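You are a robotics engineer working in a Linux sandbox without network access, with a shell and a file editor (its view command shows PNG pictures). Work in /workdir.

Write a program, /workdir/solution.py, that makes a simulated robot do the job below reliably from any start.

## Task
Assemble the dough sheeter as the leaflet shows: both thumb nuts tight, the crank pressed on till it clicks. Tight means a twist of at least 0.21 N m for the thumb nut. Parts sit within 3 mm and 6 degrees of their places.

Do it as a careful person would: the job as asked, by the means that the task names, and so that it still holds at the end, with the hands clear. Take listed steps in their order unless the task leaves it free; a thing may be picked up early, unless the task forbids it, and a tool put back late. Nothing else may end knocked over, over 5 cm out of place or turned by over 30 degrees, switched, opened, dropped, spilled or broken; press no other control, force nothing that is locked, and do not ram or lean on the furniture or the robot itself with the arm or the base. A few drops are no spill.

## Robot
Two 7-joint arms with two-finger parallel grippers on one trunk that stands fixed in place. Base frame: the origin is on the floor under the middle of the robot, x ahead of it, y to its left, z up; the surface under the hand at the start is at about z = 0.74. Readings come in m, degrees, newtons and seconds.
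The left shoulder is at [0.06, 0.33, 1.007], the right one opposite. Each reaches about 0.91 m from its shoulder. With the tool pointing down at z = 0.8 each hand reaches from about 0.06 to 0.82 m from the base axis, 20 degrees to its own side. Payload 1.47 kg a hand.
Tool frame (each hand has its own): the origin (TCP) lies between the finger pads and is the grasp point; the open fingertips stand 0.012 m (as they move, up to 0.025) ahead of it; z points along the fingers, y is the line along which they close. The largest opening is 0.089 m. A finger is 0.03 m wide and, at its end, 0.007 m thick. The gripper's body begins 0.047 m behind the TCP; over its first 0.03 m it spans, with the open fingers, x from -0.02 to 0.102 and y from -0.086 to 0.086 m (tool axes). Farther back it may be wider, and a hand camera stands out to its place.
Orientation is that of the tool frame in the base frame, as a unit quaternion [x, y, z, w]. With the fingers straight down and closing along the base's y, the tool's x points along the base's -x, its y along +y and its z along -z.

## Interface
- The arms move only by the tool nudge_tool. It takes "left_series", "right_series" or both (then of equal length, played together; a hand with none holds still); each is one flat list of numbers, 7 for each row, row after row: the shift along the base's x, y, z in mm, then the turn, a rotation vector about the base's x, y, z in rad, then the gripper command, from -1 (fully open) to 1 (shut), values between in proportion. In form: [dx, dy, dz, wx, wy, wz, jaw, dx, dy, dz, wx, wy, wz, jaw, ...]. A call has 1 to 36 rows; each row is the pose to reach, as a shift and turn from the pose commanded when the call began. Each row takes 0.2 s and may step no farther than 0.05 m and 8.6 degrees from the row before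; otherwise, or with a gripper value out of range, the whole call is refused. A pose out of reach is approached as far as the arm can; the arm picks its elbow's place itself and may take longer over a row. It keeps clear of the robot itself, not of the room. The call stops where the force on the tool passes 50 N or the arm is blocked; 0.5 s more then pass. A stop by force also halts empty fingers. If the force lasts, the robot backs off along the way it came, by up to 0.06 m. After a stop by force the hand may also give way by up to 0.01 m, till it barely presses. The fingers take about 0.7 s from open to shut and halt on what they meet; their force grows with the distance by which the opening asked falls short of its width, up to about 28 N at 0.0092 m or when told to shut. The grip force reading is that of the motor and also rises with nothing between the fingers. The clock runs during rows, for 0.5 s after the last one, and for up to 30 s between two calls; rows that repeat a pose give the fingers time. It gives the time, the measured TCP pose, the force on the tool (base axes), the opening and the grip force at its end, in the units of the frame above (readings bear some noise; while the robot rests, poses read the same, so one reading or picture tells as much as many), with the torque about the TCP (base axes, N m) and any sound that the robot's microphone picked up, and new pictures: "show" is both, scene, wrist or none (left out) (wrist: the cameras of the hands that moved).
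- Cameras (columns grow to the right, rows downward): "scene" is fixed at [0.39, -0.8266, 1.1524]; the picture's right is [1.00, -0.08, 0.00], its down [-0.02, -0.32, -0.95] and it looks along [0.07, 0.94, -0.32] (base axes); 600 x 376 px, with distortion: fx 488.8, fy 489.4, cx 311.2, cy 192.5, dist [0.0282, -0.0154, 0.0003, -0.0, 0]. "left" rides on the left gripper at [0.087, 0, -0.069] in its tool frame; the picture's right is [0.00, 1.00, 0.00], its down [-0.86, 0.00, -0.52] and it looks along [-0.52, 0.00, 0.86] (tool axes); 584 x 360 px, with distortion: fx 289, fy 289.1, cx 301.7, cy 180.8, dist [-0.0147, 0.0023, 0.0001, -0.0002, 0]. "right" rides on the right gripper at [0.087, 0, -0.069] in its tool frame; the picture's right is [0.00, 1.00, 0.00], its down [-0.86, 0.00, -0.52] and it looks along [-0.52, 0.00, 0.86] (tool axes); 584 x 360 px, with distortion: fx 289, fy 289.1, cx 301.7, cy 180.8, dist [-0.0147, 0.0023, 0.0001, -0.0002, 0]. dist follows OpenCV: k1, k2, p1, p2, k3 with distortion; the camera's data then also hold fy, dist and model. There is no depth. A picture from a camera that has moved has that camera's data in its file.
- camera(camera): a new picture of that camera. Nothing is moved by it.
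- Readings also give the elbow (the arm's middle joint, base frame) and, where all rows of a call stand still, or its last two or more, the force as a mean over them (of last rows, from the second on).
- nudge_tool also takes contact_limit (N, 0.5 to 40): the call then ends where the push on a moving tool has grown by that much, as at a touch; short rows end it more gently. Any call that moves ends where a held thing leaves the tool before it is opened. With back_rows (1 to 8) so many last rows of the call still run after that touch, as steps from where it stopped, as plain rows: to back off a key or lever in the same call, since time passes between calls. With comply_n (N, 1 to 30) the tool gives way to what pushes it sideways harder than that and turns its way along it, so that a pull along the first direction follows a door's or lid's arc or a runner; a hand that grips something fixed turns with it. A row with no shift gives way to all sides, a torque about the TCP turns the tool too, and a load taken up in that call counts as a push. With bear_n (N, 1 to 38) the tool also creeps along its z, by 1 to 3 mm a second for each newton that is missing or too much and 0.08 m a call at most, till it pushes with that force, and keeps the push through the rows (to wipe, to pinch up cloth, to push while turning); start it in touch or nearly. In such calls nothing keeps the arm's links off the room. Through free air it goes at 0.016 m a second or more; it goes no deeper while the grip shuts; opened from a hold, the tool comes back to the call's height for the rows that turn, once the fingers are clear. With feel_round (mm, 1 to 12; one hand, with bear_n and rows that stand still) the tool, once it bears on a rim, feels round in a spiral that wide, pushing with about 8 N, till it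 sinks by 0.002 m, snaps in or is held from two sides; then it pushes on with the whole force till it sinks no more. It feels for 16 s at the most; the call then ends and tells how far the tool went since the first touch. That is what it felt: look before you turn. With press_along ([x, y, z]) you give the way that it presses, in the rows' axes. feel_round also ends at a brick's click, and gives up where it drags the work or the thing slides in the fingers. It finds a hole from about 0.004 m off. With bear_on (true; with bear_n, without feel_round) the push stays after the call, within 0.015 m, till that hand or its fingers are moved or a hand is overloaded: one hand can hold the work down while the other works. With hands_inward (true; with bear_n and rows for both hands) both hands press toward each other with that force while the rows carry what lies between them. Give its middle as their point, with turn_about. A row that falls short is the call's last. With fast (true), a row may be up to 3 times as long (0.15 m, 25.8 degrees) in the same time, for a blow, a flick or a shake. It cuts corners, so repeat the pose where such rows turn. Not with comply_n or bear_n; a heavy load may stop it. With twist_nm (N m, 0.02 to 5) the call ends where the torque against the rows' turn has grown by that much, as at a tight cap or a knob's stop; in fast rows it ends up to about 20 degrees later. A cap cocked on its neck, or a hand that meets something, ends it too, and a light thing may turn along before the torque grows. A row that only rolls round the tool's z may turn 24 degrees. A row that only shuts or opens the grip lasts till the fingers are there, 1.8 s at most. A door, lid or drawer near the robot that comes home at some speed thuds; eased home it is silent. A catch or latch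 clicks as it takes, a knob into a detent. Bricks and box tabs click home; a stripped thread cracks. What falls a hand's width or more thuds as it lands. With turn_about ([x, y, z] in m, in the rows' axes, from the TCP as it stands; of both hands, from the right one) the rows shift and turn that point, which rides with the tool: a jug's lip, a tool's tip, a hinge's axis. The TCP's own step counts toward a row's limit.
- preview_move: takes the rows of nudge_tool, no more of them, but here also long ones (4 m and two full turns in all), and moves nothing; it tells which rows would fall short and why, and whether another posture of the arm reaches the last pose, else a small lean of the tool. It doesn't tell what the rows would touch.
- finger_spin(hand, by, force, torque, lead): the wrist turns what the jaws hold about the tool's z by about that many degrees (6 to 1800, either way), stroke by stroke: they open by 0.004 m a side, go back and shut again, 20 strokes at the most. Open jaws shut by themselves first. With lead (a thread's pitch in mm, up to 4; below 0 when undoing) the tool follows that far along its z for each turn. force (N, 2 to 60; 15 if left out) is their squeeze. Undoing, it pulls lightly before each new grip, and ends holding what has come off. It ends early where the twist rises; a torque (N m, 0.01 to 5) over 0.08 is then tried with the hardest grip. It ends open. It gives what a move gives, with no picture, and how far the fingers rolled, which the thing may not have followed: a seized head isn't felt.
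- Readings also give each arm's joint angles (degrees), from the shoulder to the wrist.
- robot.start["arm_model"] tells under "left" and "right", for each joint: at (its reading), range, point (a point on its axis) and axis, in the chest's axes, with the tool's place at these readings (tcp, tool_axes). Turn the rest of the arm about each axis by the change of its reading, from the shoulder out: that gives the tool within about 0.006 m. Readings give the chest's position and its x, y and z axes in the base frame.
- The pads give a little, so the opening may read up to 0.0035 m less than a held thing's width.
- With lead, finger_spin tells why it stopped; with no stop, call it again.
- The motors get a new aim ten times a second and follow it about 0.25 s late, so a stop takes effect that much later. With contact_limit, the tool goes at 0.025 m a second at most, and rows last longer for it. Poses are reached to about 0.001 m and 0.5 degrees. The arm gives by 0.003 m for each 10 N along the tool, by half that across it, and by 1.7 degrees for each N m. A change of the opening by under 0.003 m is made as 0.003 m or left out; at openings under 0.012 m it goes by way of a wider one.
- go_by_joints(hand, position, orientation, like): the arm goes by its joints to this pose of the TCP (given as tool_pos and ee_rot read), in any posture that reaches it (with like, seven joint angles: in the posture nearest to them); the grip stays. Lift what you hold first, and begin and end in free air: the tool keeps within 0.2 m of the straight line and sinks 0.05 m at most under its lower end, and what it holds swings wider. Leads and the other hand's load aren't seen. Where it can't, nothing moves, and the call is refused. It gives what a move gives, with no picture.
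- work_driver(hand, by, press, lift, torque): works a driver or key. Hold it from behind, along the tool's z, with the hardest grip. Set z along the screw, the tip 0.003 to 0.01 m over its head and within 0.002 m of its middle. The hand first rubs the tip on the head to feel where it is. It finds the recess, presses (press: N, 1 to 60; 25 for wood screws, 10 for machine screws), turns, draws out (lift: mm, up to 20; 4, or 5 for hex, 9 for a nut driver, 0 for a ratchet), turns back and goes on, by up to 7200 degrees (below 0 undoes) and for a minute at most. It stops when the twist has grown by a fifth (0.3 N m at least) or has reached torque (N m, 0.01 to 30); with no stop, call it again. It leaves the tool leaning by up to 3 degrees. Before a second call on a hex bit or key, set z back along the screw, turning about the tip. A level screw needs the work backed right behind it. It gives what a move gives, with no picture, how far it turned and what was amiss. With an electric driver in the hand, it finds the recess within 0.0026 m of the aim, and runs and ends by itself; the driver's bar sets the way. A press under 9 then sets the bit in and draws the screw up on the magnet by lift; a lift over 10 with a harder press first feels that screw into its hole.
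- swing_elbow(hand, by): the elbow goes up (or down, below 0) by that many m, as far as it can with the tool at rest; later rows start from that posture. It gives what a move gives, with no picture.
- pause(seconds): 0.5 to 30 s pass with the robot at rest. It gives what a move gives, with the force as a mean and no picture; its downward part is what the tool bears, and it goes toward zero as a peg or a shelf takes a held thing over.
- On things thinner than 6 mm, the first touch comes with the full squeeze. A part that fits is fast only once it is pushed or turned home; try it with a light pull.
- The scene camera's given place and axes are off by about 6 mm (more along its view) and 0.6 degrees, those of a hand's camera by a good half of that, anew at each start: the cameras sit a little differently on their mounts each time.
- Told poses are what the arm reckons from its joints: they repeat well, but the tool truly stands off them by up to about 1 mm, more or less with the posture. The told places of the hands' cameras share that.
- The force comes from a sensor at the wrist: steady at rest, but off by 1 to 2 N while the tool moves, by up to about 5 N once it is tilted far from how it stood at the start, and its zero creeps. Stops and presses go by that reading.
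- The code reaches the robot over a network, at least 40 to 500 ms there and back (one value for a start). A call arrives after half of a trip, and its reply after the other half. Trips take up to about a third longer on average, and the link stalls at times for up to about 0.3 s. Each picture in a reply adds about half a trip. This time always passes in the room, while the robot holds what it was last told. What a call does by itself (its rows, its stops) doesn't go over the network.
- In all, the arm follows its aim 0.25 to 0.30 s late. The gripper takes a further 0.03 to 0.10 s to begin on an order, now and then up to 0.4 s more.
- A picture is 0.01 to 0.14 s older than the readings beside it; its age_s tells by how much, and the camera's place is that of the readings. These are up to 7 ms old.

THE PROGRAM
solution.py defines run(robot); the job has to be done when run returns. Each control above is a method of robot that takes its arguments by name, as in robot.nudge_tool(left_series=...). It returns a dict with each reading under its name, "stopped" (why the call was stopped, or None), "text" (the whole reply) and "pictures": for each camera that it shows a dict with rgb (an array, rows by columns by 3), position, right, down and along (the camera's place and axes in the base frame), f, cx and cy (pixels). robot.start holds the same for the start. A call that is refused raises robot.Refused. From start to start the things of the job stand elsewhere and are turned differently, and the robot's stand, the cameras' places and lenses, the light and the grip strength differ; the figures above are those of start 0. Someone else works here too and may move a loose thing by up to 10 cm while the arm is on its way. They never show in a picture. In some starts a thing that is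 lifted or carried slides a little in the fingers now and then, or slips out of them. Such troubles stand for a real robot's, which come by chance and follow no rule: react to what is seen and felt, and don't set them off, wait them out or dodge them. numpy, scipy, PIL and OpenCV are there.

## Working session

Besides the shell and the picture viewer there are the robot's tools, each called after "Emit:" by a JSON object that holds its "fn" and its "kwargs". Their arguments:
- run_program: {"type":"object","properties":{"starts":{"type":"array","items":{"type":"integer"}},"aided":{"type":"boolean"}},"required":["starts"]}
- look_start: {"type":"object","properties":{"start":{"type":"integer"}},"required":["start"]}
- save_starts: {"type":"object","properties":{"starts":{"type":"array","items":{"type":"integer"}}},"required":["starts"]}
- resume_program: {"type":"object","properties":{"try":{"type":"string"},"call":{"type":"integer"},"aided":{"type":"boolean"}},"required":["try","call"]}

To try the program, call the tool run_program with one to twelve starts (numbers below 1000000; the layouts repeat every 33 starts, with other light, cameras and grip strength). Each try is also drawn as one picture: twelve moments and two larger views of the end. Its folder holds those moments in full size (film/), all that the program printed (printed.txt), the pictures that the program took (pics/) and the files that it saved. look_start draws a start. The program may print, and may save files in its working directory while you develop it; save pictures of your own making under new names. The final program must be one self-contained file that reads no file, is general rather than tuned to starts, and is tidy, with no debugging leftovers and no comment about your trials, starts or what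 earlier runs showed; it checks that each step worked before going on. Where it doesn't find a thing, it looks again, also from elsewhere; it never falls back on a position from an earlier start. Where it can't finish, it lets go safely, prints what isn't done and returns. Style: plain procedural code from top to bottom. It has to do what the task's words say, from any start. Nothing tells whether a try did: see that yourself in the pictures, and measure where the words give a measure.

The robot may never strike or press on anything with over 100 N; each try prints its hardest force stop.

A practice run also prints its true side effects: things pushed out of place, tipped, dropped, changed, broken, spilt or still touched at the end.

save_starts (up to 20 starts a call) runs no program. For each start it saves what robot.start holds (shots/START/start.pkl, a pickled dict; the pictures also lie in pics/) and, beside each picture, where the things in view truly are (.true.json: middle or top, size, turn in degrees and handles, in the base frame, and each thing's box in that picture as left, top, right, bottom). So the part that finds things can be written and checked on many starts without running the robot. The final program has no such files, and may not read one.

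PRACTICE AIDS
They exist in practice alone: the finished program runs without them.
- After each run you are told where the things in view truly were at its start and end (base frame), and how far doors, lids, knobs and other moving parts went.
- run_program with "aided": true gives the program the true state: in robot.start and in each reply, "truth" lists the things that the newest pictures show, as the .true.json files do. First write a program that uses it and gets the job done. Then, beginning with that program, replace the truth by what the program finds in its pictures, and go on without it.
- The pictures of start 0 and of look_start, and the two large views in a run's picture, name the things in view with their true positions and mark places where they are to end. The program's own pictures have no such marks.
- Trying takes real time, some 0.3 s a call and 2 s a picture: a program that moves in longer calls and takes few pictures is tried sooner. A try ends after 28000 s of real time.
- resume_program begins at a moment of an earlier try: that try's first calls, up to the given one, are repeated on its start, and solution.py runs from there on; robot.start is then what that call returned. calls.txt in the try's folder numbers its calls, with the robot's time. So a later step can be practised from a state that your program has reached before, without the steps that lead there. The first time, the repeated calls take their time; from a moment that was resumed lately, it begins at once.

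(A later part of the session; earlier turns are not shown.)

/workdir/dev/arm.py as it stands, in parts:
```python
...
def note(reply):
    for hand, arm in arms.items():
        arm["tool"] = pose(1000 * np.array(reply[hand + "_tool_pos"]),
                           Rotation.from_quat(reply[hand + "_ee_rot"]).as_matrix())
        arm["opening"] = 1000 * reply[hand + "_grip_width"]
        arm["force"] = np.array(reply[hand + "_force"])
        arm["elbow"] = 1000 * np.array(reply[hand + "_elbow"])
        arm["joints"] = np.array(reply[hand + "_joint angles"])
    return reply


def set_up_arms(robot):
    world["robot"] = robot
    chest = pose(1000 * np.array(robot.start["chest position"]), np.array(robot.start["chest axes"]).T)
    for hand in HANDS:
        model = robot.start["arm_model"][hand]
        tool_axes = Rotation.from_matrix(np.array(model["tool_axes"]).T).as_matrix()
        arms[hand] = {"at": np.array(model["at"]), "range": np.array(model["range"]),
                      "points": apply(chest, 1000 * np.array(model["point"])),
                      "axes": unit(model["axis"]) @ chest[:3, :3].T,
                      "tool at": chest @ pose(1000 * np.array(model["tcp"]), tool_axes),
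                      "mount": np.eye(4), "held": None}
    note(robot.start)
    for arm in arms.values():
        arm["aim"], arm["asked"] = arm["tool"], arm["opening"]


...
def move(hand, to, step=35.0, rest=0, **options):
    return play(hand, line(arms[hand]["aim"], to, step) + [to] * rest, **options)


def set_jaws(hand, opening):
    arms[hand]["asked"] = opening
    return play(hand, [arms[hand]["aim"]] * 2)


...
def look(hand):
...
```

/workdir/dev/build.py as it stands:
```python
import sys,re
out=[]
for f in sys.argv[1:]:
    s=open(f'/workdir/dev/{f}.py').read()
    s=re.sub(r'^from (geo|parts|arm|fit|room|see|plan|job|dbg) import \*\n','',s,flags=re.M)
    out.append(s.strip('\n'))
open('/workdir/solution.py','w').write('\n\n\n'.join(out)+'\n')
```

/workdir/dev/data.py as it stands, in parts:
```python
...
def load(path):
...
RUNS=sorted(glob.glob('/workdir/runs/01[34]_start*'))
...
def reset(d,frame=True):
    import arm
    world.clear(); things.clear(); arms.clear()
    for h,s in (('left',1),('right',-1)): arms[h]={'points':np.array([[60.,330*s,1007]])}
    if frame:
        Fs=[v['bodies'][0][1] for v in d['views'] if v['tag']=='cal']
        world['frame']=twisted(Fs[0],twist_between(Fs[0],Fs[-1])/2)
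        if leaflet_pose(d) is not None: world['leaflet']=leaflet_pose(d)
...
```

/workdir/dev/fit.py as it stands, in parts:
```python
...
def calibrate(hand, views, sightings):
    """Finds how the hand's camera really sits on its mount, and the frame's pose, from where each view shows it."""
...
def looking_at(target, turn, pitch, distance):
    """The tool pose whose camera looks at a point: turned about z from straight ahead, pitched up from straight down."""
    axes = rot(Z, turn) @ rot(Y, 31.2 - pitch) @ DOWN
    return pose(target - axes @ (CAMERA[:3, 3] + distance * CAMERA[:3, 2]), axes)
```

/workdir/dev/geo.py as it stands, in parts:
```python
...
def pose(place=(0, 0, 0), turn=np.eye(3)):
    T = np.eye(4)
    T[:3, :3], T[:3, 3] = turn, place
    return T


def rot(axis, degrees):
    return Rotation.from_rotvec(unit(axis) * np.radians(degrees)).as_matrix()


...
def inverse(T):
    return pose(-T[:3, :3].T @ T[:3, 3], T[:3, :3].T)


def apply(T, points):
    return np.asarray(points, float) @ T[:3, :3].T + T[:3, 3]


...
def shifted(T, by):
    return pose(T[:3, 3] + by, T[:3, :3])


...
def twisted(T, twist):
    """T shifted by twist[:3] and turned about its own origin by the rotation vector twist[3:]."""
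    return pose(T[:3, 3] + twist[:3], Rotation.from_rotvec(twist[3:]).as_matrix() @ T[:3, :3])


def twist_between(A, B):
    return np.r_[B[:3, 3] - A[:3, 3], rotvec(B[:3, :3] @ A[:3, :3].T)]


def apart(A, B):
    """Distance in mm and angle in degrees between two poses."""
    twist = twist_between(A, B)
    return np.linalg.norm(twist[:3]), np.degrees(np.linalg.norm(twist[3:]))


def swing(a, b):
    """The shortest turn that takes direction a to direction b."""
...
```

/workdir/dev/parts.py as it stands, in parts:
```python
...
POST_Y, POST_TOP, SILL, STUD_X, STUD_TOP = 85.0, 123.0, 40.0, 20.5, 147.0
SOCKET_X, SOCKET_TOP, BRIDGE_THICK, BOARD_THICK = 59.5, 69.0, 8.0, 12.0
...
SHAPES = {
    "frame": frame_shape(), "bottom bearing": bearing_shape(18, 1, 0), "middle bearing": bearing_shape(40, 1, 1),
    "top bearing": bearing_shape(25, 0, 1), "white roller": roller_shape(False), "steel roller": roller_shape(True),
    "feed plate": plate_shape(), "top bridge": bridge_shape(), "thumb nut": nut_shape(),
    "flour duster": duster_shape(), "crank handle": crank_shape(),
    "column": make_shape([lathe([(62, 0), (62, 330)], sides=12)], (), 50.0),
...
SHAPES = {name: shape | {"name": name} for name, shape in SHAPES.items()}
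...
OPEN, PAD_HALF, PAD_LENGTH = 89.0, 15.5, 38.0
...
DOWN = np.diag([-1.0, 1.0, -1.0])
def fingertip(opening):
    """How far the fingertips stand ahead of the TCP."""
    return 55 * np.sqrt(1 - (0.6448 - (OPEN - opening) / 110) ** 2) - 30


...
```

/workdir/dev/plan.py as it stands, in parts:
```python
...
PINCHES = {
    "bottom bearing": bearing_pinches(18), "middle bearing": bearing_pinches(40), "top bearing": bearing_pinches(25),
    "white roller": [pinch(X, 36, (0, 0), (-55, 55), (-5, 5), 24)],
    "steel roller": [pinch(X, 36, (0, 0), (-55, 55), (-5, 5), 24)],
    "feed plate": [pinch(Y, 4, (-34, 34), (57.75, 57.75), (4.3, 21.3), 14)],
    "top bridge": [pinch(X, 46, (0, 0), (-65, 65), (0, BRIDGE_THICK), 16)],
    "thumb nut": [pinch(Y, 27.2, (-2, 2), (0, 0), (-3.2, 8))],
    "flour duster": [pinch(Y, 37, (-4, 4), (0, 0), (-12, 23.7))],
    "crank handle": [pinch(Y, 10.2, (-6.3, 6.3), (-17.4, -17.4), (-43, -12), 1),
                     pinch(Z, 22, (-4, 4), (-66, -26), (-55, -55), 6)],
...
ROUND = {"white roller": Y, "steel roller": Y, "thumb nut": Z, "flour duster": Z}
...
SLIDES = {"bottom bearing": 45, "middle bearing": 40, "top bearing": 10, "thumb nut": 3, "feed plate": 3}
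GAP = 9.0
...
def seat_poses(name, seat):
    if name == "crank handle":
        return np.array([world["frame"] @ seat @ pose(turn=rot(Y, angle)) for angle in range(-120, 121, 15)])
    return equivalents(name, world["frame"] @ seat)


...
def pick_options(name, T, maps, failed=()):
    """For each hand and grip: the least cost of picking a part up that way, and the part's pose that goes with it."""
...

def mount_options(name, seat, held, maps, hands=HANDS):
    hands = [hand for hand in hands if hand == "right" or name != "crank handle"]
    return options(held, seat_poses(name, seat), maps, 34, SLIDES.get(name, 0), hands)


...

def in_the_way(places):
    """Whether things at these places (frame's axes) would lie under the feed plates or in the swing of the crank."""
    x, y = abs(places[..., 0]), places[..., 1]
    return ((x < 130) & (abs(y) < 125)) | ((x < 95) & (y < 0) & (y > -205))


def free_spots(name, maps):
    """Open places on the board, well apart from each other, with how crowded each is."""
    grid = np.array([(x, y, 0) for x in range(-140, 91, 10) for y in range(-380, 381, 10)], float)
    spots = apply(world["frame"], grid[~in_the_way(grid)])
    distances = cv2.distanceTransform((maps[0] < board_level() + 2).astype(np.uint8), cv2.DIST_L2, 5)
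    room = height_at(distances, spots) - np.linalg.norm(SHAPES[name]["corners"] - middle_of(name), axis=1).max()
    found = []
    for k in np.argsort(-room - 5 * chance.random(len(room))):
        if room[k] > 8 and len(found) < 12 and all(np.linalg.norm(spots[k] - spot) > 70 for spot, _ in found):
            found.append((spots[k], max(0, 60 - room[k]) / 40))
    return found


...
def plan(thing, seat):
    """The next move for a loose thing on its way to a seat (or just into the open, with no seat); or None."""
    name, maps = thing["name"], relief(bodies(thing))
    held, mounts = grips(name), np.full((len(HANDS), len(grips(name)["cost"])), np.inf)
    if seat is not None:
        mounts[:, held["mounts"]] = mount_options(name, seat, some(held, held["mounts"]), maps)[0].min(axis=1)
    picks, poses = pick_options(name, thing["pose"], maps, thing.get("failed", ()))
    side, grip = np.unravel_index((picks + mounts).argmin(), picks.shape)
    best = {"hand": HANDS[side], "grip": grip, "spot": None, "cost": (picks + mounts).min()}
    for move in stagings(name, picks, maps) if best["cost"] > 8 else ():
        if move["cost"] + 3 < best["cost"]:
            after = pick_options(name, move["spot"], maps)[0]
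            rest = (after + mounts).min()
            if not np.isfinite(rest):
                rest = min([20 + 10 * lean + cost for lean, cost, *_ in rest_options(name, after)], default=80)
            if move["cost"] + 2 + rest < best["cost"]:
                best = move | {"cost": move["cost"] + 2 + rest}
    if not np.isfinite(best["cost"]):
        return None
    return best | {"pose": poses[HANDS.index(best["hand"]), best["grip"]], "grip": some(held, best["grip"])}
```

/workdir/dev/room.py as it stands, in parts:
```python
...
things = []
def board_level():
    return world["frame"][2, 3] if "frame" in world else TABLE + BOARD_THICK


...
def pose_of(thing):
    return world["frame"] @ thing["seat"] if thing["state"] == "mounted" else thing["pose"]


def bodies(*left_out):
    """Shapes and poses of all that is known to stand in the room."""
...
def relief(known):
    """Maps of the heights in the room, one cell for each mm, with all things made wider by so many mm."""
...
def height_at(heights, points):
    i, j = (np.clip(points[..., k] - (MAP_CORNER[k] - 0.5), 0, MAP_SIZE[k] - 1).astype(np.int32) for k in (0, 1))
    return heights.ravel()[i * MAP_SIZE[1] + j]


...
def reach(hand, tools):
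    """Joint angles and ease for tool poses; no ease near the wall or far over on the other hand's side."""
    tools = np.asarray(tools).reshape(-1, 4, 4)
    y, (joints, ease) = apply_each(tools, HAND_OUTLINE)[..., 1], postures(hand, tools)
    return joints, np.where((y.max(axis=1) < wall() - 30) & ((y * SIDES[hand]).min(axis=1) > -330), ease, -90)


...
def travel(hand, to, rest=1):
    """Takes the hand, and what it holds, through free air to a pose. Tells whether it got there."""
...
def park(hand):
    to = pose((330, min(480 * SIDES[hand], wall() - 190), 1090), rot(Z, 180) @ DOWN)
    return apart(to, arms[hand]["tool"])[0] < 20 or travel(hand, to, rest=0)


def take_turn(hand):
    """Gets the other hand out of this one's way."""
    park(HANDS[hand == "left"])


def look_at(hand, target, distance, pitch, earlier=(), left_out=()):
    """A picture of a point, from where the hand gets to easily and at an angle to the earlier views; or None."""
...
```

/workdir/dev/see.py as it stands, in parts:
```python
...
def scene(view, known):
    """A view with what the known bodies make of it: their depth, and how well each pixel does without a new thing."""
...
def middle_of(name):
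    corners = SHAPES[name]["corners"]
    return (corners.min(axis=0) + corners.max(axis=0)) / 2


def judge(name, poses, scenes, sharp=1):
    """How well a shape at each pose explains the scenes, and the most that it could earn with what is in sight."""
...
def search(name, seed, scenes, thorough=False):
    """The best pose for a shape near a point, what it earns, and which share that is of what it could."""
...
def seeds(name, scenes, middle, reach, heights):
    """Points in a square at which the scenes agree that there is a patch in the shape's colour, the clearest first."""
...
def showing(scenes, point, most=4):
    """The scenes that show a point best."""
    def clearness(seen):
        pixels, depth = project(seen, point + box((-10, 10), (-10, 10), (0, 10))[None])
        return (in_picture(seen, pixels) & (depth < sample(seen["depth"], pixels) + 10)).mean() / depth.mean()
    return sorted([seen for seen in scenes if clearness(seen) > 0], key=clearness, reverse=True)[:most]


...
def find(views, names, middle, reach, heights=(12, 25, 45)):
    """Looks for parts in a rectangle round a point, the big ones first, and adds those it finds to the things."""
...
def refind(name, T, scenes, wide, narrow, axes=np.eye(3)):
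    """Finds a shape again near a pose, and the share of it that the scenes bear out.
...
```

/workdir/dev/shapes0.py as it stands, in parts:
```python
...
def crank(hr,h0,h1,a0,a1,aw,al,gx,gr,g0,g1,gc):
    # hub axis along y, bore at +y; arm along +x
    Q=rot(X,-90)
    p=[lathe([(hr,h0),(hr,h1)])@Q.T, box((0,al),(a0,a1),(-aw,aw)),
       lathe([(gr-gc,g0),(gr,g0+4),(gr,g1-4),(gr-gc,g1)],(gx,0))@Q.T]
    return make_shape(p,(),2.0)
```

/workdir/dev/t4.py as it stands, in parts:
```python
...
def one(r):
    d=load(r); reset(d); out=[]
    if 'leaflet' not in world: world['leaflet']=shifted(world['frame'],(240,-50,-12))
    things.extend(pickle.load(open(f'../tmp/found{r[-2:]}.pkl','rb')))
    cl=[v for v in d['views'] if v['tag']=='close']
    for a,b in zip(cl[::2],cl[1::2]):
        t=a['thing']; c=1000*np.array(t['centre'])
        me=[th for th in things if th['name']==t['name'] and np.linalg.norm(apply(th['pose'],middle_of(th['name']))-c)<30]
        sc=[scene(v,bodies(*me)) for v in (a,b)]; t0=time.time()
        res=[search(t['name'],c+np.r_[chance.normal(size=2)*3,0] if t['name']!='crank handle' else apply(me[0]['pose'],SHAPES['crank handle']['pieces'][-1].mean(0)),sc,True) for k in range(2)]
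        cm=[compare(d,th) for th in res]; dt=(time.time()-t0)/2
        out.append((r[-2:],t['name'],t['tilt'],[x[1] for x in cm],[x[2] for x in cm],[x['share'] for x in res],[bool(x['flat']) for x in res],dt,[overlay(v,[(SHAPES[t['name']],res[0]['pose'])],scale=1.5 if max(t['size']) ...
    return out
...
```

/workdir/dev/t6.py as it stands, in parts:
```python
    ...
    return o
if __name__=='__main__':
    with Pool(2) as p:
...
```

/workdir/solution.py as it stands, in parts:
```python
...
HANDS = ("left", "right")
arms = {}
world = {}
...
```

```bash
cd /workdir/dev && cat > find.py <<'EOF'
from plan import *

# ----------------------------------------------------------------------------------------------------------------
# Looking round
# ----------------------------------------------------------------------------------------------------------------

KIT = ["white roller", "steel roller", "top bridge", "crank handle", "flour duster"] + 2 * [
    "bottom bearing", "middle bearing", "top bearing", "feed plate", "thumb nut"]
# Points to look at on a hand's own side of the frame (x, y), for a first look round and for a wider one.
ROUNDS = ([(60, 200), (60, 400), (-110, 380), (-110, 170)],
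          [(-150, 20), (160, 60), (170, 300), (60, 520), (-140, 520), (-30, 280), (0, 60)])


def centre_of(thing):
    return apply(pose_of(thing), middle_of(thing["name"]))


def loose(name=None):
    return [thing for thing in things if thing["state"] == "loose" and name in (None, thing["name"])]


def missing():
    names = list(KIT)
    for thing in things:
        names.remove(thing["name"])
    return names


def forget(thing):
    things[:] = [other for other in things if other is not thing]


def nearer_hand(point):
    return min(HANDS, key=lambda hand: np.linalg.norm(point - arms[hand]["points"][0]))


def best_find(name, views, middle, reach, heights):
    scenes = [scene(view, [body for body in bodies() if body[0]["name"] != name]) for view in views]
    finds = [search(name, seed, showing(scenes, seed)) for seed in seeds(name, scenes, middle, reach, heights)[:3]]
    return max((found for found in finds if found["share"] > 0.33), key=lambda found: found["merit"], default=None)


def find_leaflet(views):
    found = best_find("leaflet", views, apply(world["frame"], (330, 0, 0)), (150, 350), (40, 100))
    if found:
        world["leaflet"] = found["pose"]


def find_frame():
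    """Looks at the table from high up, from further places if need be, till the frame shows."""
    views = []
    for x, y, pitch in ((430, 230, 15), (400, 200, 35), (330, 260, 0)):
        for hand in HANDS[::-1]:
            target = np.array((x, y * SIDES[hand], 1230)) + 500 * rot(Y, pitch) @ -Z * (-1, 1, 1)
            if travel(hand, looking_at(target, 180, -pitch, 500), rest=2):
                views.append(look(hand))
        found = best_find("frame", views, (550, 0), (350, 450), (30,)) if views else None
        if found:
            world["frame"] = found["pose"] @ pose(turn=rot(Z, 180 * (found["pose"][0, 0] < 0)))
            find_leaflet(views)
            return True
    return False


def calibration_views(hand):
    """Looks at the frame from three sides, and learns from that how the hand's camera sits."""
    take_turn(hand)
    for attempt in range(3):
        views, arms[hand]["mount"] = [], np.eye(4)
        for pitch in (10, 40, 40):
            views += filter(None, [look_at(hand, apply(world["frame"], 50 * Z), 260 + 25 * attempt, pitch, views)])
        sightings = [refind("frame", world["frame"], [scene(view, [])], (10, 10, 8, 0.5, 0.5, 2), (5, 5, 5, 2, 2, 2))[0]
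                     for view in views]
        if len(views) > 1:
            frame, slip = calibrate(hand, views, sightings)
            if slip < 0.8:
                return views, frame
    return views, world["frame"]


def look_round(hand, spots, pitch=15):
    take_turn(hand)
    return list(filter(None, (look_at(hand, apply(world["frame"], (x, y * SIDES[hand], 0)), 330, pitch)
                              for x, y in spots)))


def survey():
    """Finds the frame, the leaflet and the parts."""
    if not find_frame():
        return False
    views, frames = [], []
    for hand in HANDS[::-1]:
        near, world["frame"] = calibration_views(hand)
        views, frames = views + near + look_round(hand, ROUNDS[0]), frames + [world["frame"]]
    world["frame"] = twisted(frames[0], twist_between(*frames) / 2)
    find_leaflet(views)
    find(views, missing(), apply(world["frame"], (-10, 0, 0)), (230, 520))
    return True


def drop_stale(views, *left_out):
    """Forgets the loose things that the views show to be gone from their places, and returns their names."""
    scenes, gone = [scene(view, bodies(*loose())) for view in views], []
    for thing in loose():
        verdicts = np.array([judge(thing["name"], thing["pose"][None], [seen], 0) for seen in scenes])[..., 0]
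        earned, possible = verdicts[verdicts[:, 1] > 60].T
        if len(earned) and (earned / possible).max() < 0.1 and not any(thing is other for other in left_out):
            forget(thing)
            gone.append(thing["name"])
    return gone


def hunt(name):
    """Looks for a part that isn't where it was last known to be: near there first, then all over the table."""
    last = world.pop(("last seen", name), None)
    if last is not None:
        hand, views = nearer_hand(last), []
        take_turn(hand)
        for _ in range(2):
            views += filter(None, [look_at(hand, np.r_[last[:2], board_level()], 330, 25, views)])
        drop_stale(views)
        find(views, missing(), last, (240, 240))
    for spots, pitch in ((ROUNDS[0], 15), (ROUNDS[1], 15), (ROUNDS[0] + ROUNDS[1], 40)):
        for hand in sorted(HANDS, key=lambda hand: hand != world["turn"]):
            if not loose(name):
                views = look_round(hand, spots, pitch)
                drop_stale(views)
                find(views, missing(), apply(world["frame"], (20, 290 * SIDES[hand], 0)), (260, 370))
    return bool(loose(name))


def lose(thing, point):
    forget(thing)
    world["last seen", thing["name"]] = point


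def inspect(thing):
    """Takes a close look at a loose thing, and tells whether it was there."""
    name, centre, views = thing["name"], centre_of(thing), []
    hand, distance = nearer_hand(centre), 190 if SHAPES[name]["radius"] < 50 else 250
    seed = apply(thing["pose"], SHAPES[name]["pieces"][-1].mean(axis=0)) if name == "crank handle" else centre
    take_turn(hand)
    for count in (2, 1):
        for _ in range(count):
            views += filter(None, [look_at(hand, centre, distance, 30, views, [thing])])
        scenes = [scene(view, bodies(thing)) for view in views]
        found = search(name, seed, scenes, True) if views else {"share": 1}
        if views:
            T, share = refind(name, thing["pose"], scenes, (3, 3, 3, 5, 5, 5), (2, 2, 2, 4, 4, 4))
            if judge(name, T[None], scenes)[0][0] > 1.1 * found["merit"]:
                found.update(pose=T, share=share, flat=False)
        if found["share"] > 0.38:
            break
    if found["share"] > 0.3:
        thing.update(found)
    else:
        lose(thing, centre)
    gone = drop_stale(views, thing) + [name] * int(found["share"] <= 0.3) if views else []
    if gone:
        find(views, missing(), centre, (160, 160))
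    return found["share"] > 0.3


def frame_in(view):
    """The frame's pose as a view shows it; the board may have slid."""
    known = [body for body in bodies() if body[0]["name"] != "frame"]
    held = arms[view["hand"]]["held"]
    if held:
        known.append((SHAPES[held["name"]], view["tool"] @ arms[view["hand"]]["in hand"]))
    T, share = refind("frame", world["frame"], [scene(view, known)], (6, 9, 1, 0.1, 0.1, 1), (1.2, 1.2, 1, 0.15, 0.15, 0.3))
    if share < 0.3:
        return world["frame"]
    slide = twist_between(world["frame"], T) * (1, 1, 0, 0, 0, 1)
    world["frame"] = twisted(world["frame"], slide * (0.15 if np.linalg.norm(slide[:2]) < 2.5 else 0.8))
    return T


def see_in_hand(view):
    """Corrects where the held part sits between the fingers; tells whether it showed."""
    arm = arms[view["hand"]]
    T, share = refind(arm["held"]["name"], view["tool"] @ arm["in hand"], [scene(view, bodies())],
                      (7, 0, 7, 0, 15, 0), (1.5, 0.5, 1.5, 0.7, 3, 0.7), view["tool"][:3, :3])
    if share > 0.15:
        arm["in hand"] = inverse(view["tool"]) @ T
    return share > 0.15


def see_in_seat(hand, thing, seat):
    """Where a part that was let go at a seat now is, in the frame's axes; None if it doesn't show there."""
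    name, views, sightings = thing["name"], [], []
    thing["pose"] = world["frame"] @ seat
    wide = {"crank handle": (2, 6, 2, 2, 40, 2)}.get(name, (3, 3, 14, 6, 6, 5))
    narrow = {"crank handle": (0.7, 2, 0.7, 1, 10, 1)}.get(name, (1, 1, 2, 1.5, 1.5, 1.5))
    for _ in range(2):
        view = look_at(hand, centre_of(thing), 180 if SHAPES[name]["radius"] < 50 else 240, 45, views, [thing])
        if view:
            view["eye"] = world["frame"] @ inverse(frame_in(view)) @ view["eye"]
            views.append(view)
            T, share = refind(name, world["frame"] @ seat, [scene(view, bodies(thing)) for view in views], wide, narrow)
            sightings.append(inverse(world["frame"]) @ T if share > 0.2 else None)
            if share > 0.3 and sits(name, sightings[-1], seat):
                break
    return sightings[-1] if sightings else None


def sits(name, T, seat):
    if T is None:
        return False
    axes = [Y] if name == "crank handle" else [ROUND[name]] if name in ROUND else [X, Z]
    return np.linalg.norm(T[:3, 3] - seat[:3, 3]) < 2.6 and all(
        (T[:3, :3] @ axis) @ (seat[:3, :3] @ axis) > np.cos(np.radians(5)) for axis in axes)
EOF
cat > job.py <<'EOF'
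from find import *

# ----------------------------------------------------------------------------------------------------------------
# Picking up and putting in
# ----------------------------------------------------------------------------------------------------------------

# How far before its seat a part is last looked at, and from how near on the seat guides it home.
LEADS = {"bottom bearing": (93, 45), "middle bearing": (75, 40), "top bearing": (35, 12), "white roller": (80, 4),
         "steel roller": (40, 4), "feed plate": (26, 6), "top bridge": (32, 5), "thumb nut": (19, 5),
         "flour duster": (22, 6), "crank handle": (26, 6)}
# Sideways steps with which a part feels for its opening.
FEELERS = [radius * rot(Z, angle) @ X for radius, first, count in ((0.9, 0, 6), (1.9, 22, 8))
           for angle in np.arange(first, 360, 360 / count)]


def holds(hand):
    """Whether the hand still has its part; if not, the part counts as lost below it."""
    arm = arms[hand]
    if arm["held"] and arm["opening"] < 0.4 * arm["width"]:
        lose(arm["held"], arm["tool"][:3, 3])
        arm["held"], arm["asked"] = None, 30
    return arm["held"] is not None


def back_off(hand, distance=28):
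    move(hand, arms[hand]["aim"] @ pose(-distance * Z), step=10)


def let_go(hand):
    arm = arms[hand]
    set_jaws(hand, arm["width"] + GAP - 1)
    arm["held"].update(state="loose", pose=arm["tool"] @ arm["in hand"], flat=False)
    arm["held"] = None
    back_off(hand)


def pick_up(hand, thing, T, grip):
    """Takes a part that lies at pose T by a grip, and tells whether it is in the hand."""
    arm = arms[hand]
    take_turn(hand)
    arm["asked"], arm["width"] = grip["width"] + GAP + 3 * (grip["width"] < 8), grip["width"]
    thing.setdefault("failed", []).append(T @ grip["pose"])
    if not travel(hand, T @ grip["pose"] @ pose(-45 * Z), rest=2):
        return False
    seen, share = refind(thing["name"], T, [scene(look(hand), bodies(thing))], (5, 5, 1, 1, 1, 8),
                         (1.2, 1.2, 0.5, 0.5, 0.5, 2))
    if share < 0.15 or apart(T, seen)[0] > 4:
        return False
    tool = seen @ grip["pose"]
    move(hand, tool @ pose(-32 * Z))
    move(hand, tool, step=5, rest=1, contact_limit=5)
    short = apply(inverse(tool), arm["tool"][:3, 3])
    if np.linalg.norm(short) < 3:
        set_jaws(hand, 0)
        if -min(4, 0.6 * arm["width"]) < arm["opening"] - arm["width"] < 2.5:
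            arm["held"], arm["in hand"] = thing, pose(-short * (1, 0, 1)) @ inverse(grip["pose"])
            thing.update(state="held", pose=seen, failed=thing["failed"][:-1])
            move(hand, shifted(arm["aim"], 30 * Z), step=10)
            return holds(hand)
        set_jaws(hand, max(arm["opening"], arm["width"]) + GAP + 3)
    back_off(hand)
    return False


def set_down(hand, spot):
    """Puts the held part down at a pose on the board."""
    arm = arms[hand]
    tool = spot @ inverse(arm["in hand"])
    if travel(hand, shifted(tool, 30 * Z), rest=2) and holds(hand):
        see_in_hand(look(hand))
        better = spot @ inverse(arm["in hand"])
        tool = better if better[2, 2] < -0.42 and reach(hand, better)[1][0] > 3 else tool
        move(hand, shifted(tool, 22 * Z))
    if holds(hand):
        move(hand, shifted(arm["aim"], Z * (tool[2, 3] - 4 - arm["aim"][2, 3])), step=4, contact_limit=3.5)
    if holds(hand):
        arm["held"]["failed"] = []
        let_go(hand)


def way_in(name):
    """The direction from a part's seat back along the way it comes."""
    return world["frame"][:3, :3] @ (-Y if name == "crank handle" else Z)


def choose_goal(hand, seat):
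    """Of the poses that a seat allows the held part: the best (frame's axes), and how far above it the hand stops."""
    arm, name = arms[hand], arms[hand]["held"]["name"]
    held = {"pose": inverse(arm["in hand"])[None], "width": np.array([arm["width"]])}
    costs, tools = mount_options(name, seat, held, relief(bodies()), [hand], 3)
    k = costs[HANDS.index(hand), :, 0].argmin()
    if not np.isfinite(costs[HANDS.index(hand), k, 0]):
        return None, 0
    goal = seat_poses(name, seat)[k]
    return inverse(world["frame"]) @ goal, (tools[k, 0, 2, 3] - (goal @ held["pose"][0])[2, 3]) * (name in SLIDES)


def line_up(hand, seat):
    """Brings the held part before its seat by sight. Returns the tool's pose for the seat and the lift, or None."""
    arm, name = arms[hand], arms[hand]["held"]["name"]
    way, lead, chosen_for, looks = way_in(name), LEADS[name][0], None, 0
    for _ in range(6):
        if chosen_for is None or np.any(np.array(apart(chosen_for, arm["in hand"])) > (3, 6)):
            (goal, lift), chosen_for, looks = choose_goal(hand, seat), arm["in hand"], 0
            if goal is None:
                return None
            tool = world["frame"] @ goal @ inverse(arm["in hand"])
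            arrived = travel(hand, shifted(tool, way * (lead + 25)), rest=2)
        else:
            arrived = not move(hand, shifted(tool, way * lead), step=6, rest=2, contact_limit=4)["stopped"]
            if not arrived:
                move(hand, shifted(arm["aim"], way * 8), rest=2)
        if not holds(hand) or not see_in_hand(view := look(hand)):
            return None
        before, tool, looks = tool, frame_in(view) @ goal @ inverse(arm["in hand"]), looks + 1
        if looks > 1 and arrived and np.all(np.array(apart(before, tool)) < (3, 3)):
            return tool, lift
    return None


def put_in(hand, seat):
    """Takes the held part into its seat, feeling for the opening if it is blocked. Tells whether it went in."""
    arm, name = arms[hand], arms[hand]["held"]["name"]
    way, (lead, guided) = way_in(name), LEADS[name]
    for feelers in ([], FEELERS[:6], FEELERS):
        lined_up = line_up(hand, seat)
        if not lined_up:
            return False
        tool, lift = lined_up
        start = lead - 2
        for step in [0 * X] + feelers:
            aside = shifted(tool, swing(Z, way) @ step)
            move(hand, shifted(aside, way * start), rest=1)
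            move(hand, shifted(aside, way * (lift if lift > 3 else -2)), step=5, contact_limit=4)
            left = way @ (arm["tool"][:3, 3] - tool[:3, 3])
            if not holds(hand):
                return False
            if left < max(guided, lift + 3):
                return True
            start = left + 3
            move(hand, shifted(aside, way * start))
        move(hand, shifted(tool, way * lead), step=10)
    return False


# ----------------------------------------------------------------------------------------------------------------
# The nuts and the crank
# ----------------------------------------------------------------------------------------------------------------

NUT_ON_STUD, NUT_DOWN, NUT_TWIST = 148.5, 140.0, 0.3


def upright_over(tip, opening, turns, hands):
    """The best hand and pose for fingers that point down, with their tips at a point (frame's axes)."""
    tools = np.array([world["frame"] @ pose(tip + Z * fingertip(opening), rot(Z, turn) @ DOWN) for turn in turns])
    best = []
    for hand in hands:
        joints, ease = reach(hand, tools)
        merit = np.minimum(ease, 40) - abs(joints[:, 6]) / 8 + 8 * (hand == world["turn"])
        best.append((merit.max(), hand, tools[merit.argmax()]))
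    return max(best, key=lambda option: option[0])[1:]


def tighten(nut):
    """Spins a nut that stands on its stud down till it is tight, and sees that it is down."""
    home = pose((*nut["seat"][:2, 3], NUT_DOWN))
    for _ in range(4):
        hand, tool = upright_over(nut["seat"][:3, 3] - 4 * Z, 27, range(0, 360, 15), HANDS)
        arm, tight = arms[hand], False
        take_turn(hand)
        arm["asked"] = 38
        if not travel(hand, shifted(tool, 35 * Z), rest=2):
            continue
        in_frame = inverse(world["frame"]) @ tool
        tool = frame_in(look(hand)) @ in_frame
        move(hand, shifted(tool, 25 * Z))
        move(hand, tool, step=5, rest=1, contact_limit=5)
        lowest = tool[2, 3] - (nut["seat"][2, 3] - NUT_DOWN) - 2
        for _ in range(6 if apart(tool, arm["tool"])[0] < 3 else 0):
            reply = note(world["robot"].finger_spin(hand=hand, by=1800, force=15, torque=NUT_TWIST, lead=1.0))
            arm["aim"], tight = arm["tool"], "rose to the torque" in reply["text"]
            if reply["stopped"] or tight or arm["tool"][2, 3] < lowest:
                break
        set_jaws(hand, 40)
        back_off(hand)
        nut["state"] = "loose"
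        seen = see_in_seat(hand, nut, home)
        if seen is None or np.linalg.norm(seen[:2, 3] - home[:2, 3]) > 3:
            return False
        nut.update(state="mounted", seat=pose((*home[:2, 3], np.clip(seen[2, 3], NUT_DOWN, NUT_ON_STUD))))
        if tight and sits("thumb nut", seen, home):
            return True
    return False


def brace():
    """Sets the left hand's shut fingers against the bridge's far end, so that the board can't slide away."""
    arms["left"]["asked"] = 0
    _, tool = upright_over(np.array((0, 100 + PAD_HALF + 6, 116)), 0, (90, 270), ["left"])
    if travel("left", tool):
        move("left", shifted(tool, world["frame"][:3, 1] * -14), step=2, contact_limit=5)


def press_crank():
    """With the right hand at the crank and the left bracing the frame, presses harder and harder till it clicks."""
    start, clicked = arms["right"]["aim"], False
    for force in (26, 30, 35, 40):
        reply = move("right", shifted(start, world["frame"][:3, 1] * (10 + force / 4)), step=1, contact_limit=force)
        clicked = "snap" in reply["text"] or "click" in reply["text"]
        move("right", start)
        if clicked:
            break
    return clicked


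def end_brace():
    move("left", shifted(arms["left"]["aim"], world["frame"][:3, 1] * 8))
    park("left")


def push_crank_home():
    """Presses on the hub of a crank that hangs loose on its pin, with the right hand's shut fingers."""
    park("right")
    brace()
    arms["right"]["asked"], clicked = 0, False
    _, tool = upright_over(np.array((0, -141 - PAD_HALF, 92)), 0, (90, 270), ["right"])
    if travel("right", tool):
        move("right", shifted(tool, world["frame"][:3, 1] * 18), step=2, contact_limit=4)
        clicked = press_crank()
        move("right", tool)
    end_brace()
    return clicked


# ----------------------------------------------------------------------------------------------------------------
# The job
# ----------------------------------------------------------------------------------------------------------------

STEPS = [("bottom bearing", (0, -POST_Y, 49)), ("bottom bearing", (0, POST_Y, 49)), ("white roller", (0, 0, 58)),
         ("middle bearing", (0, -POST_Y, 78)), ("middle bearing", (0, POST_Y, 78)), ("steel roller", (0, 0, 98)),
         ("top bearing", (0, -POST_Y, 110.7)), ("top bearing", (0, POST_Y, 110.7)),
         ("feed plate", (SOCKET_X, 0, SOCKET_TOP)), ("feed plate", (-SOCKET_X, 0, SOCKET_TOP)),
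         ("top bridge", (0, 0, 123.3)),
         ("thumb nut", (STUD_X, POST_Y, NUT_ON_STUD)), ("thumb nut", (-STUD_X, -POST_Y, NUT_ON_STUD)),
         ("crank handle", (0, -104.5, 98)), ("flour duster", (0, 0, 160))]


def move_aside(thing):
    """Takes a loose thing to an open place on the board."""
    for _ in range(3):
        chosen = plan(thing, None) if inspect(thing) else None
        if chosen and pick_up(chosen["hand"], thing, chosen["pose"], chosen["grip"]):
            set_down(chosen["hand"], chosen["spot"])
            return
        if not any(thing is other for other in loose()):
            return


def clear_the_way():
    for thing in loose():
        corners = apply(inverse(world["frame"]) @ thing["pose"], SHAPES[thing["name"]]["corners"])
        if in_the_way(corners, 0).any():
            move_aside(thing)


def finish(hand, thing, seat):
    """Lets a part go in its seat, makes it fast where it has to be, and sees that it sits."""
    name, clicked = thing["name"], False
    if name == "crank handle":
        brace()
        clicked = press_crank()
    if arms[hand]["held"]:
        let_go(hand)
    if name == "crank handle":
        end_brace()
    seen = see_in_seat(hand, thing, seat)
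    if name == "crank handle" and not clicked:
        on_pin = seen is not None and np.hypot(*(seen - seat)[[0, 2], 3]) < 4
        seen = see_in_seat(hand, thing, seat) if on_pin and push_crank_home() else None
    if sits(name, seen, seat):
        thing.update(state="mounted", seat=seat)
        return name != "thumb nut" or tighten(thing)
    if seen is not None:
        thing["pose"] = world["frame"] @ seen
    return False


def install(name, seat):
    """Gets one part of a kind into a seat, by as many moves as that takes."""
    for _ in range(10):
        if not loose(name) and not hunt(name):
            return False
        thing = min(loose(name), key=lambda thing: (len(thing.get("failed", ())) // 2,
                                                    np.linalg.norm(centre_of(thing) - apply(world["frame"], seat[:3, 3]))))
        if not inspect(thing):
            continue
        chosen = plan(thing, seat)
        if not chosen:
            thing.setdefault("failed", []).extend([thing["pose"]] * 2)
            others = [other for other in loose() if other is not thing]
            if others:
                move_aside(min(others, key=lambda other: np.linalg.norm(centre_of(other) - centre_of(thing))))
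        elif pick_up(hand := chosen["hand"], thing, chosen["pose"], chosen["grip"]):
            if chosen["spot"] is not None:
                set_down(hand, chosen["spot"])
            elif put_in(hand, seat):
                if finish(hand, thing, seat):
                    return True
            elif holds(hand):
                set_down(hand, thing["pose"])
    return False


def run(robot):
    set_up_arms(robot)
    done = 0
    try:
        if survey():
            for name, place in STEPS:
                if name in ("feed plate", "crank handle"):
                    clear_the_way()
                if not install(name, pose(place)):
                    break
                done += 1
    finally:
        for hand in HANDS:
            if holds(hand):
                set_down(hand, arms[hand]["held"]["pose"])
            park(hand)
    if done < len(STEPS):
        print("Not done:", ", ".join(name for name, _ in STEPS[done:]))
EOF
python3 - <<'EOF'
s=open('plan.py').read()
s=s.replace('''def in_the_way(places):
    """Whether things at these places (frame's axes) would lie under the feed plates or in the swing of the crank."""
    x, y = abs(places[..., 0]), places[..., 1]
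    return ((x < 130) & (abs(y) < 125)) | ((x < 95) & (y < 0) & (y > -205))
''','''def in_the_way(places, margin):
    """Whether places (frame's axes) lie under the feed plates or in the swing of the crank."""
    x, y = abs(places[..., 0]) - margin, places[..., 1]
    return ((x < 108) & (abs(y) < 100 + margin)) | ((x < 70) & (y < 0) & (y > -185 - margin))
''')
s=s.replace('''    spots = apply(world["frame"], grid[~in_the_way(grid)])
''','''    radius = np.linalg.norm(SHAPES[name]["corners"] - middle_of(name), axis=1).max()
    spots = apply(world["frame"], grid[~in_the_way(grid, radius + 5)])
''')
s=s.replace('''height_at(distances, spots) - np.linalg.norm(SHAPES[name]["corners"] - middle_of(name), axis=1).max()''','height_at(distances, spots) - radius')
s=s.replace('''def mount_options(name, seat, held, maps, hands=HANDS):''','''def mount_options(name, seat, held, maps, hands=HANDS, leeway=0):''')
s=s.replace('''maps, 34, SLIDES.get(name, 0), hands)''','''maps, 34 + 2 * leeway, SLIDES.get(name, 0) + leeway, hands)''')
s=s.replace('''    picks, poses = pick_options(name, thing["pose"], maps, thing.get("failed", ()))
''','''    picks, poses = pick_options(name, thing["pose"], maps, thing.get("failed", ()))
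    picks[HANDS.index(world["turn"])] -= 0.4
''')
open('plan.py','w').write(s)
s=open('room.py').read()
s=s.replace('''    park(HANDS[hand == "left"])
''','''    park(HANDS[hand == "left"])
    world["turn"] = hand
''')
open('room.py','w').write(s)
EOF
sed -i 's/(geo|parts|arm|fit|room|see|plan|job|dbg)/(geo|parts|arm|fit|room|see|plan|find|job|dbg)/' build.py
cat > p2.py <<'EOF'
from data import *
from job import *
import time,sys
from multiprocessing import Pool
def setup(d):
    class R: start={'chest position':[0,0,1.0068],'chest axes':np.eye(3),'arm_model':d['model']}
    for h in HANDS:
        R.start.update({h+'_tool_pos':[0,0,0],h+'_ee_rot':[0,1,0,0],h+'_grip_width':0,h+'_force':[0,0,0],h+'_elbow':[0,0,0],h+'_joint angles':[0]*7})
    set_up_arms(R); world['turn']='left'
def describe(name,m,seat):
    g=m['grip']; tool=m['pose']@g['pose']; tip=apply(g['pose'],Z*fingertip(g['width']))
    o=f"{m['hand'][0]} c{m['cost']:.1f} w{g['width']:.0f} gc{g['cost']:.1f} tip{tip.round()} tilt{np.degrees(np.arccos(-tool[2,2])):.0f}"
    if m['spot'] is not None:
        t=m['spot']@g['pose']; return o+f" -> spot{(m['spot'][:2,3]-world['frame'][:2,3]).round()} up{m['spot'][2,2]:.0f} tilt{np.degrees(np.arccos(-t[2,2])):.0f}"
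    return o
def one(r):
    d=load(r); reset(d); setup(d); out=[f"== {r[-2:]} {world['frame'][:2,3].round()}"]
    if 'leaflet' not in world: world['leaflet']=shifted(world['frame'],(240,-50,-12))
    things.extend(pickle.load(open(f'../tmp/found{r[-2:]}.pkl','rb')))
    for name,place in STEPS:
        seat=pose(place)
        if not loose(name): out.append('  none '+name); continue
        th=loose(name)[0]; o=f"  {name} at{(centre_of(th)-world['frame'][:3,3]).round()} up{th['pose'][2,2]:.1f}:"
        for k in range(5):
            t0=time.time(); m=plan(th,seat)
            if m is None: o+=' NO PLAN'; break
            o+=f"\n       [{time.time()-t0:.1f}s] "*(k>0)+f" [{time.time()-t0:.1f}s] "*(k==0)+describe(name,m,seat)
            if m['spot'] is None:
                h=m['hand']; arms[h].update(held=th,width=m['grip']['width']); arms[h]['in hand']=inverse(m['grip']['pose']); th['state']='held'
                goal,lift=choose_goal(h,seat); t=goal@m['grip']['pose']; o+=f" => lift{lift:.0f} tilt{np.degrees(np.arccos(-t[2,2])):.0f} x{t[:3,0].round(1)}"; arms[h]['held']=None
                break
            th['pose']=m['spot']
        th.update(state='mounted',seat=seat if name!='thumb nut' else shifted(seat,-8.5*Z)); out.append(o)
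    return '\n'.join(out)
if __name__=='__main__':
    with Pool(2) as p:
        for o in p.imap(one,[r for r in RUNS if len(sys.argv)<2 or r[-2:] in sys.argv[1:]]): print(o.replace('. ',' ').replace('.]',']'),flush=True)
EOF
export OMP_NUM_THREADS=1 OPENBLAS_NUM_THREADS=1; python3 p2.py 40 43
```

```text
== 40 [425 130]
  bottom bearing at[124   9   8] up1.0: [2.5s] l c2.2 w23 gc0.6 tip[ 0  0 -6] tilt0 => lift38 tiltnan x[ 1 -0  0]
  bottom bearing at[-194  148    2] up0.9: [1.8s] r c7.8 w34 gc0.8 tip[ 0  1 -4] tilt19 -> spot[ -10 -230] up1 tilt15
       [0.5s] l c2.9 w23 gc0.6 tip[ 0  0 -6] tilt0 => lift38 tiltnan x[ 1 -0  0]
  white roller at[ 19 281  26] up1.0: [2.1s] l c1.3 w36 gc0.1 tip[0 0 8] tilt15 => lift0 tilt0 x[-0  1 -0]
  middle bearing at[-44 194  20] up1.0: [4.6s] l c2.3 w23 gc0.4 tip[2 0 6] tilt15 => lift5 tilt15 x[ 1   0  -0.3]
  middle bearing at[-79 301  19] up-1.0: [2.4s] l c3.0 w23 gc0.6 tip[12  0  9] tilt15 => lift1 tilt15 x[ 1   0  -0.3]
  steel roller at[ 89 271  26] up1.0: [2.5s] l c0.1 w36 gc0.1 tip[0 0 8] tilt0 => lift0 tilt0 x[ 0 -1  0]
  top bearing at[-137  142   11] up1.0: [2.3s] r c3.7 w23 gc0.9 tip[ 1  0 -4] tilt15 => lift10 tilt15 x[ 1  -0  -0.3]
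  top bearing at[-167  400   11] up1.0: [0.6s] l c3.3 w23 gc0.9 tip[-1  0 -4] tilt15 => lift1 tilt15 x[ 1   0  -0.3]
  feed plate at[-143 -435    6] up1.0: [1.2s] l c2.3 w4 gc1.2 tip[-6 58  9] tilt15 => lift0 tilt15 x[ 1  -0  -0.3]
  feed plate at[  -8 -438   12] up0.9: [0.3s] r c2.5 w4 gc0.6 tip[ 0 58  7] tilt20 => lift0 tiltnan x[-1 -0 -0]
  top bridge at[  93 -300   18] up1.0: [1.2s] l c-0.2 w46 gc0.1 tip[ 0  0 -4] tilt0 => lift0 tiltnan x[-0 -1  0]
  thumb nut at[-176   -5    7] up1.0: [4.1s] r c0.2 w27 gc0.2 tip[ 4  0 -4] tilt1 => lift0 tiltnan x[ 0.9  0.5 -0 ]
  thumb nut at[-119  359    8] up1.0: [4.0s] l c1.6 w27 gc0.2 tip[-6  0 -2] tilt15 => lift0 tilt15 x[ 0.8 -0.5 -0.3]
  crank handle at[-123 -185   11] up0.0: [3.7s] l c22.7 w10 gc0.1 tip[ -8 -17 -28] tilt0 -> spot[-112 -245] up0 tilt0
       [1.3s] l c22.6 w10 gc0.1 tip[ -8 -17 -28] tilt0 -> spot[-105 -173] up0 tilt0
       [1.3s] l c22.6 w10 gc0.1 tip[ -8 -17 -28] tilt0 -> spot[ -99 -217] up0 tiltnan
       [1.3s] l c22.7 w10 gc0.1 tip[ -8 -17 -28] tiltnan -> spot[-157 -241] up0 tilt0
       [1.3s] l c22.8 w10 gc0.1 tip[ -8 -17 -28] tilt0 -> spot[-134 -244] up0 tilt0
  flour duster at[179 -75   6] up0.0: [8.7s] l c7.0 w37 gc0.2 tip[8 0 6] tilt15 -> spot[  10 -240] up0 tiltnan
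       [4.1s] l c3.1 w37 gc0.3 tip[-2  0 -7] tilt60 => lift0 tilt30 x[ 0.8 -0.4 -0.5]
== 43 [475  30]
  bottom bearing at[-111  238    8] up1.0: [2.6s] l c3.9 w23 gc1.1 tip[-1  0 -2] tilt15 => lift14 tilt15 x[ 1   0  -0.3]
  bottom bearing at[-178  343    7] up1.0: [0.5s] l c7.0 w23 gc1.9 tip[-9  0  3] tilt30 => lift38 tilt30 x[ 0.9 -0  -0.5]
  white roller at[ 20 280  26] up0.9: [2.0s] l c0.5 w36 gc0.1 tip[0 0 8] tilt0 => lift0 tilt0 x[-0  1  0]
  middle bearing at[-179  284   18] up-1.0: [4.5s] l c3.8 w23 gc0.3 tip[-4  0  7] tilt30 => lift1 tilt30 x[ 0.9 -0  -0.5]
  middle bearing at[-173  415   20] up-1.0: [2.6s] l c3.1 w23 gc0.4 tip[2 0 6] tilt15 => lift12 tilt15 x[ 1   0  -0.3]
  steel roller at[ 90 269  27] up1.0: [2.5s] l c-0.3 w36 gc0.1 tip[0 0 8] tilt0 => lift0 tilt0 x[ 0 -1 -0]
  top bearing at[-38 153  13] up1.0: [2.1s] l c1.9 w23 gc1.1 tip[-3  0 -5] tilt15 => lift0 tilt15 x[1  0  0.3]
  top bearing at[-29 441  -0] up-0.0: [5.6s] l c26.3 w34 gc0.6 tip[ 0 10  2] tilt0 -> spot[ 60 280] up0 tilt0
       [6.2s] l c9.1 w34 gc1.7 tip[ 0 -1  2] tilt30 -> spot[-100  220] up1 tilt60
       [0.6s] r c2.5 w23 gc0.8 tip[ 0  0 -6] tilt0 => lift11 tilt0 x[-1 -0 -0]
  feed plate at[   0 -340   18] up1.0: [1.2s] r c0.8 w4 gc0.3 tip[ 0 58  5] tilt0 => lift0 tilt0 x[ 1 -0  0]
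  feed plate at[-132 -381   17] up1.0: [0.3s] r c1.8 w4 gc0.3 tip[ 0 58  5] tilt7 => lift0 tilt0 x[-1 -0 -0]
  top bridge at[  94 -300   17] up1.0: [1.3s] r c0.1 w46 gc0.1 tip[ 0  0 -4] tilt0 => lift0 tilt0 x[0 1 0]
  thumb nut at[-165   32    8] up1.0: [4.1s] r c0.3 w27 gc0.0 tip[-0  0 -6] tilt0 => lift0 tilt0 x[ 0.7 -0.7 -0 ]
  thumb nut at[-224   88   -4] up-1.0: [6.2s] r c42.9 w27 gc0.3 tip[-0  0  6] tilt0 -> spot[-130  210] up-1 tilt0
       [6.6s] r c42.6 w27 gc0.3 tip[-0  0  6] tilt0 -> spot[-140  160] up-1 tilt0
       [6.1s] r c42.6 w27 gc0.3 tip[-0  0  6] tilt0 -> spot[-140  160] up-1 tilt0
       [6.8s] r c42.6 w27 gc0.3 tip[-0  0  6] tilt0 -> spot[-130  210] up-1 tilt0
       [7.3s] r c42.6 w27 gc0.3 tip[-0  0  6] tilt0 -> spot[-130  210] up-1 tilt0
  crank handle at[-123 -185    9] up-0.0: [3.5s] l c22.0 w10 gc0.1 tip[ -8 -17 -28] tilt2 -> spot[ -96 -194] up0 tilt0
       [1.3s] l c22.0 w10 gc0.1 tip[ -8 -17 -28] tilt0 -> spot[-134 -244] up0 tilt0
       [1.1s] l c22.0 w10 gc0.1 tip[ -8 -17 -28] tilt0 -> spot[-167 -165] up0 tilt0
       [1.2s] l c22.0 w10 gc0.1 tip[ -8 -17 -28] tilt0 -> spot[-181 -194] up0 tilt0
       [1.2s] l c22.0 w10 gc0.1 tip[ -8 -17 -28] tilt0 -> spot[-156 -251] up0 tilt0
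  flour duster at[  24 -197   28] up1.0: [6.3s] l c-0.3 w37 gc0.1 tip[ -0   0 -12] tilt0 => lift0 tilt0 x[ 0.7 -0.7 -0 ]/workdir/dev/p2.py:30: RuntimeWarning: invalid value encountered in arccos
  goal,lift=choose_goal(h,seat); t=goal@m['grip']['pose']; o+=f" => lift{lift:.0f} tilt{np.degrees(np.arccos(-t[2,2])):.0f} x{t[:3,0].round(1)}"; arms[h]['held']=None
/workdir/dev/p2.py:14: RuntimeWarning: invalid value encountered in arccos
  t=m['spot']@g['pose']; return o+f" -> spot{(m['spot'][:2,3]-world['frame'][:2,3]).round()} up{m['spot'][2,2]:.0f} tilt{np.degrees(np.arccos(-t[2,2])):.0f}"
/workdir/dev/p2.py:12: RuntimeWarning: invalid value encountered in arccos
  o=f"{m['hand'][0]} c{m['cost']:.1f} w{g['width']:.0f} gc{g['cost']:.1f} tip{tip.round()} tilt{np.degrees(np.arccos(-tool[2,2])):.0f}"
```

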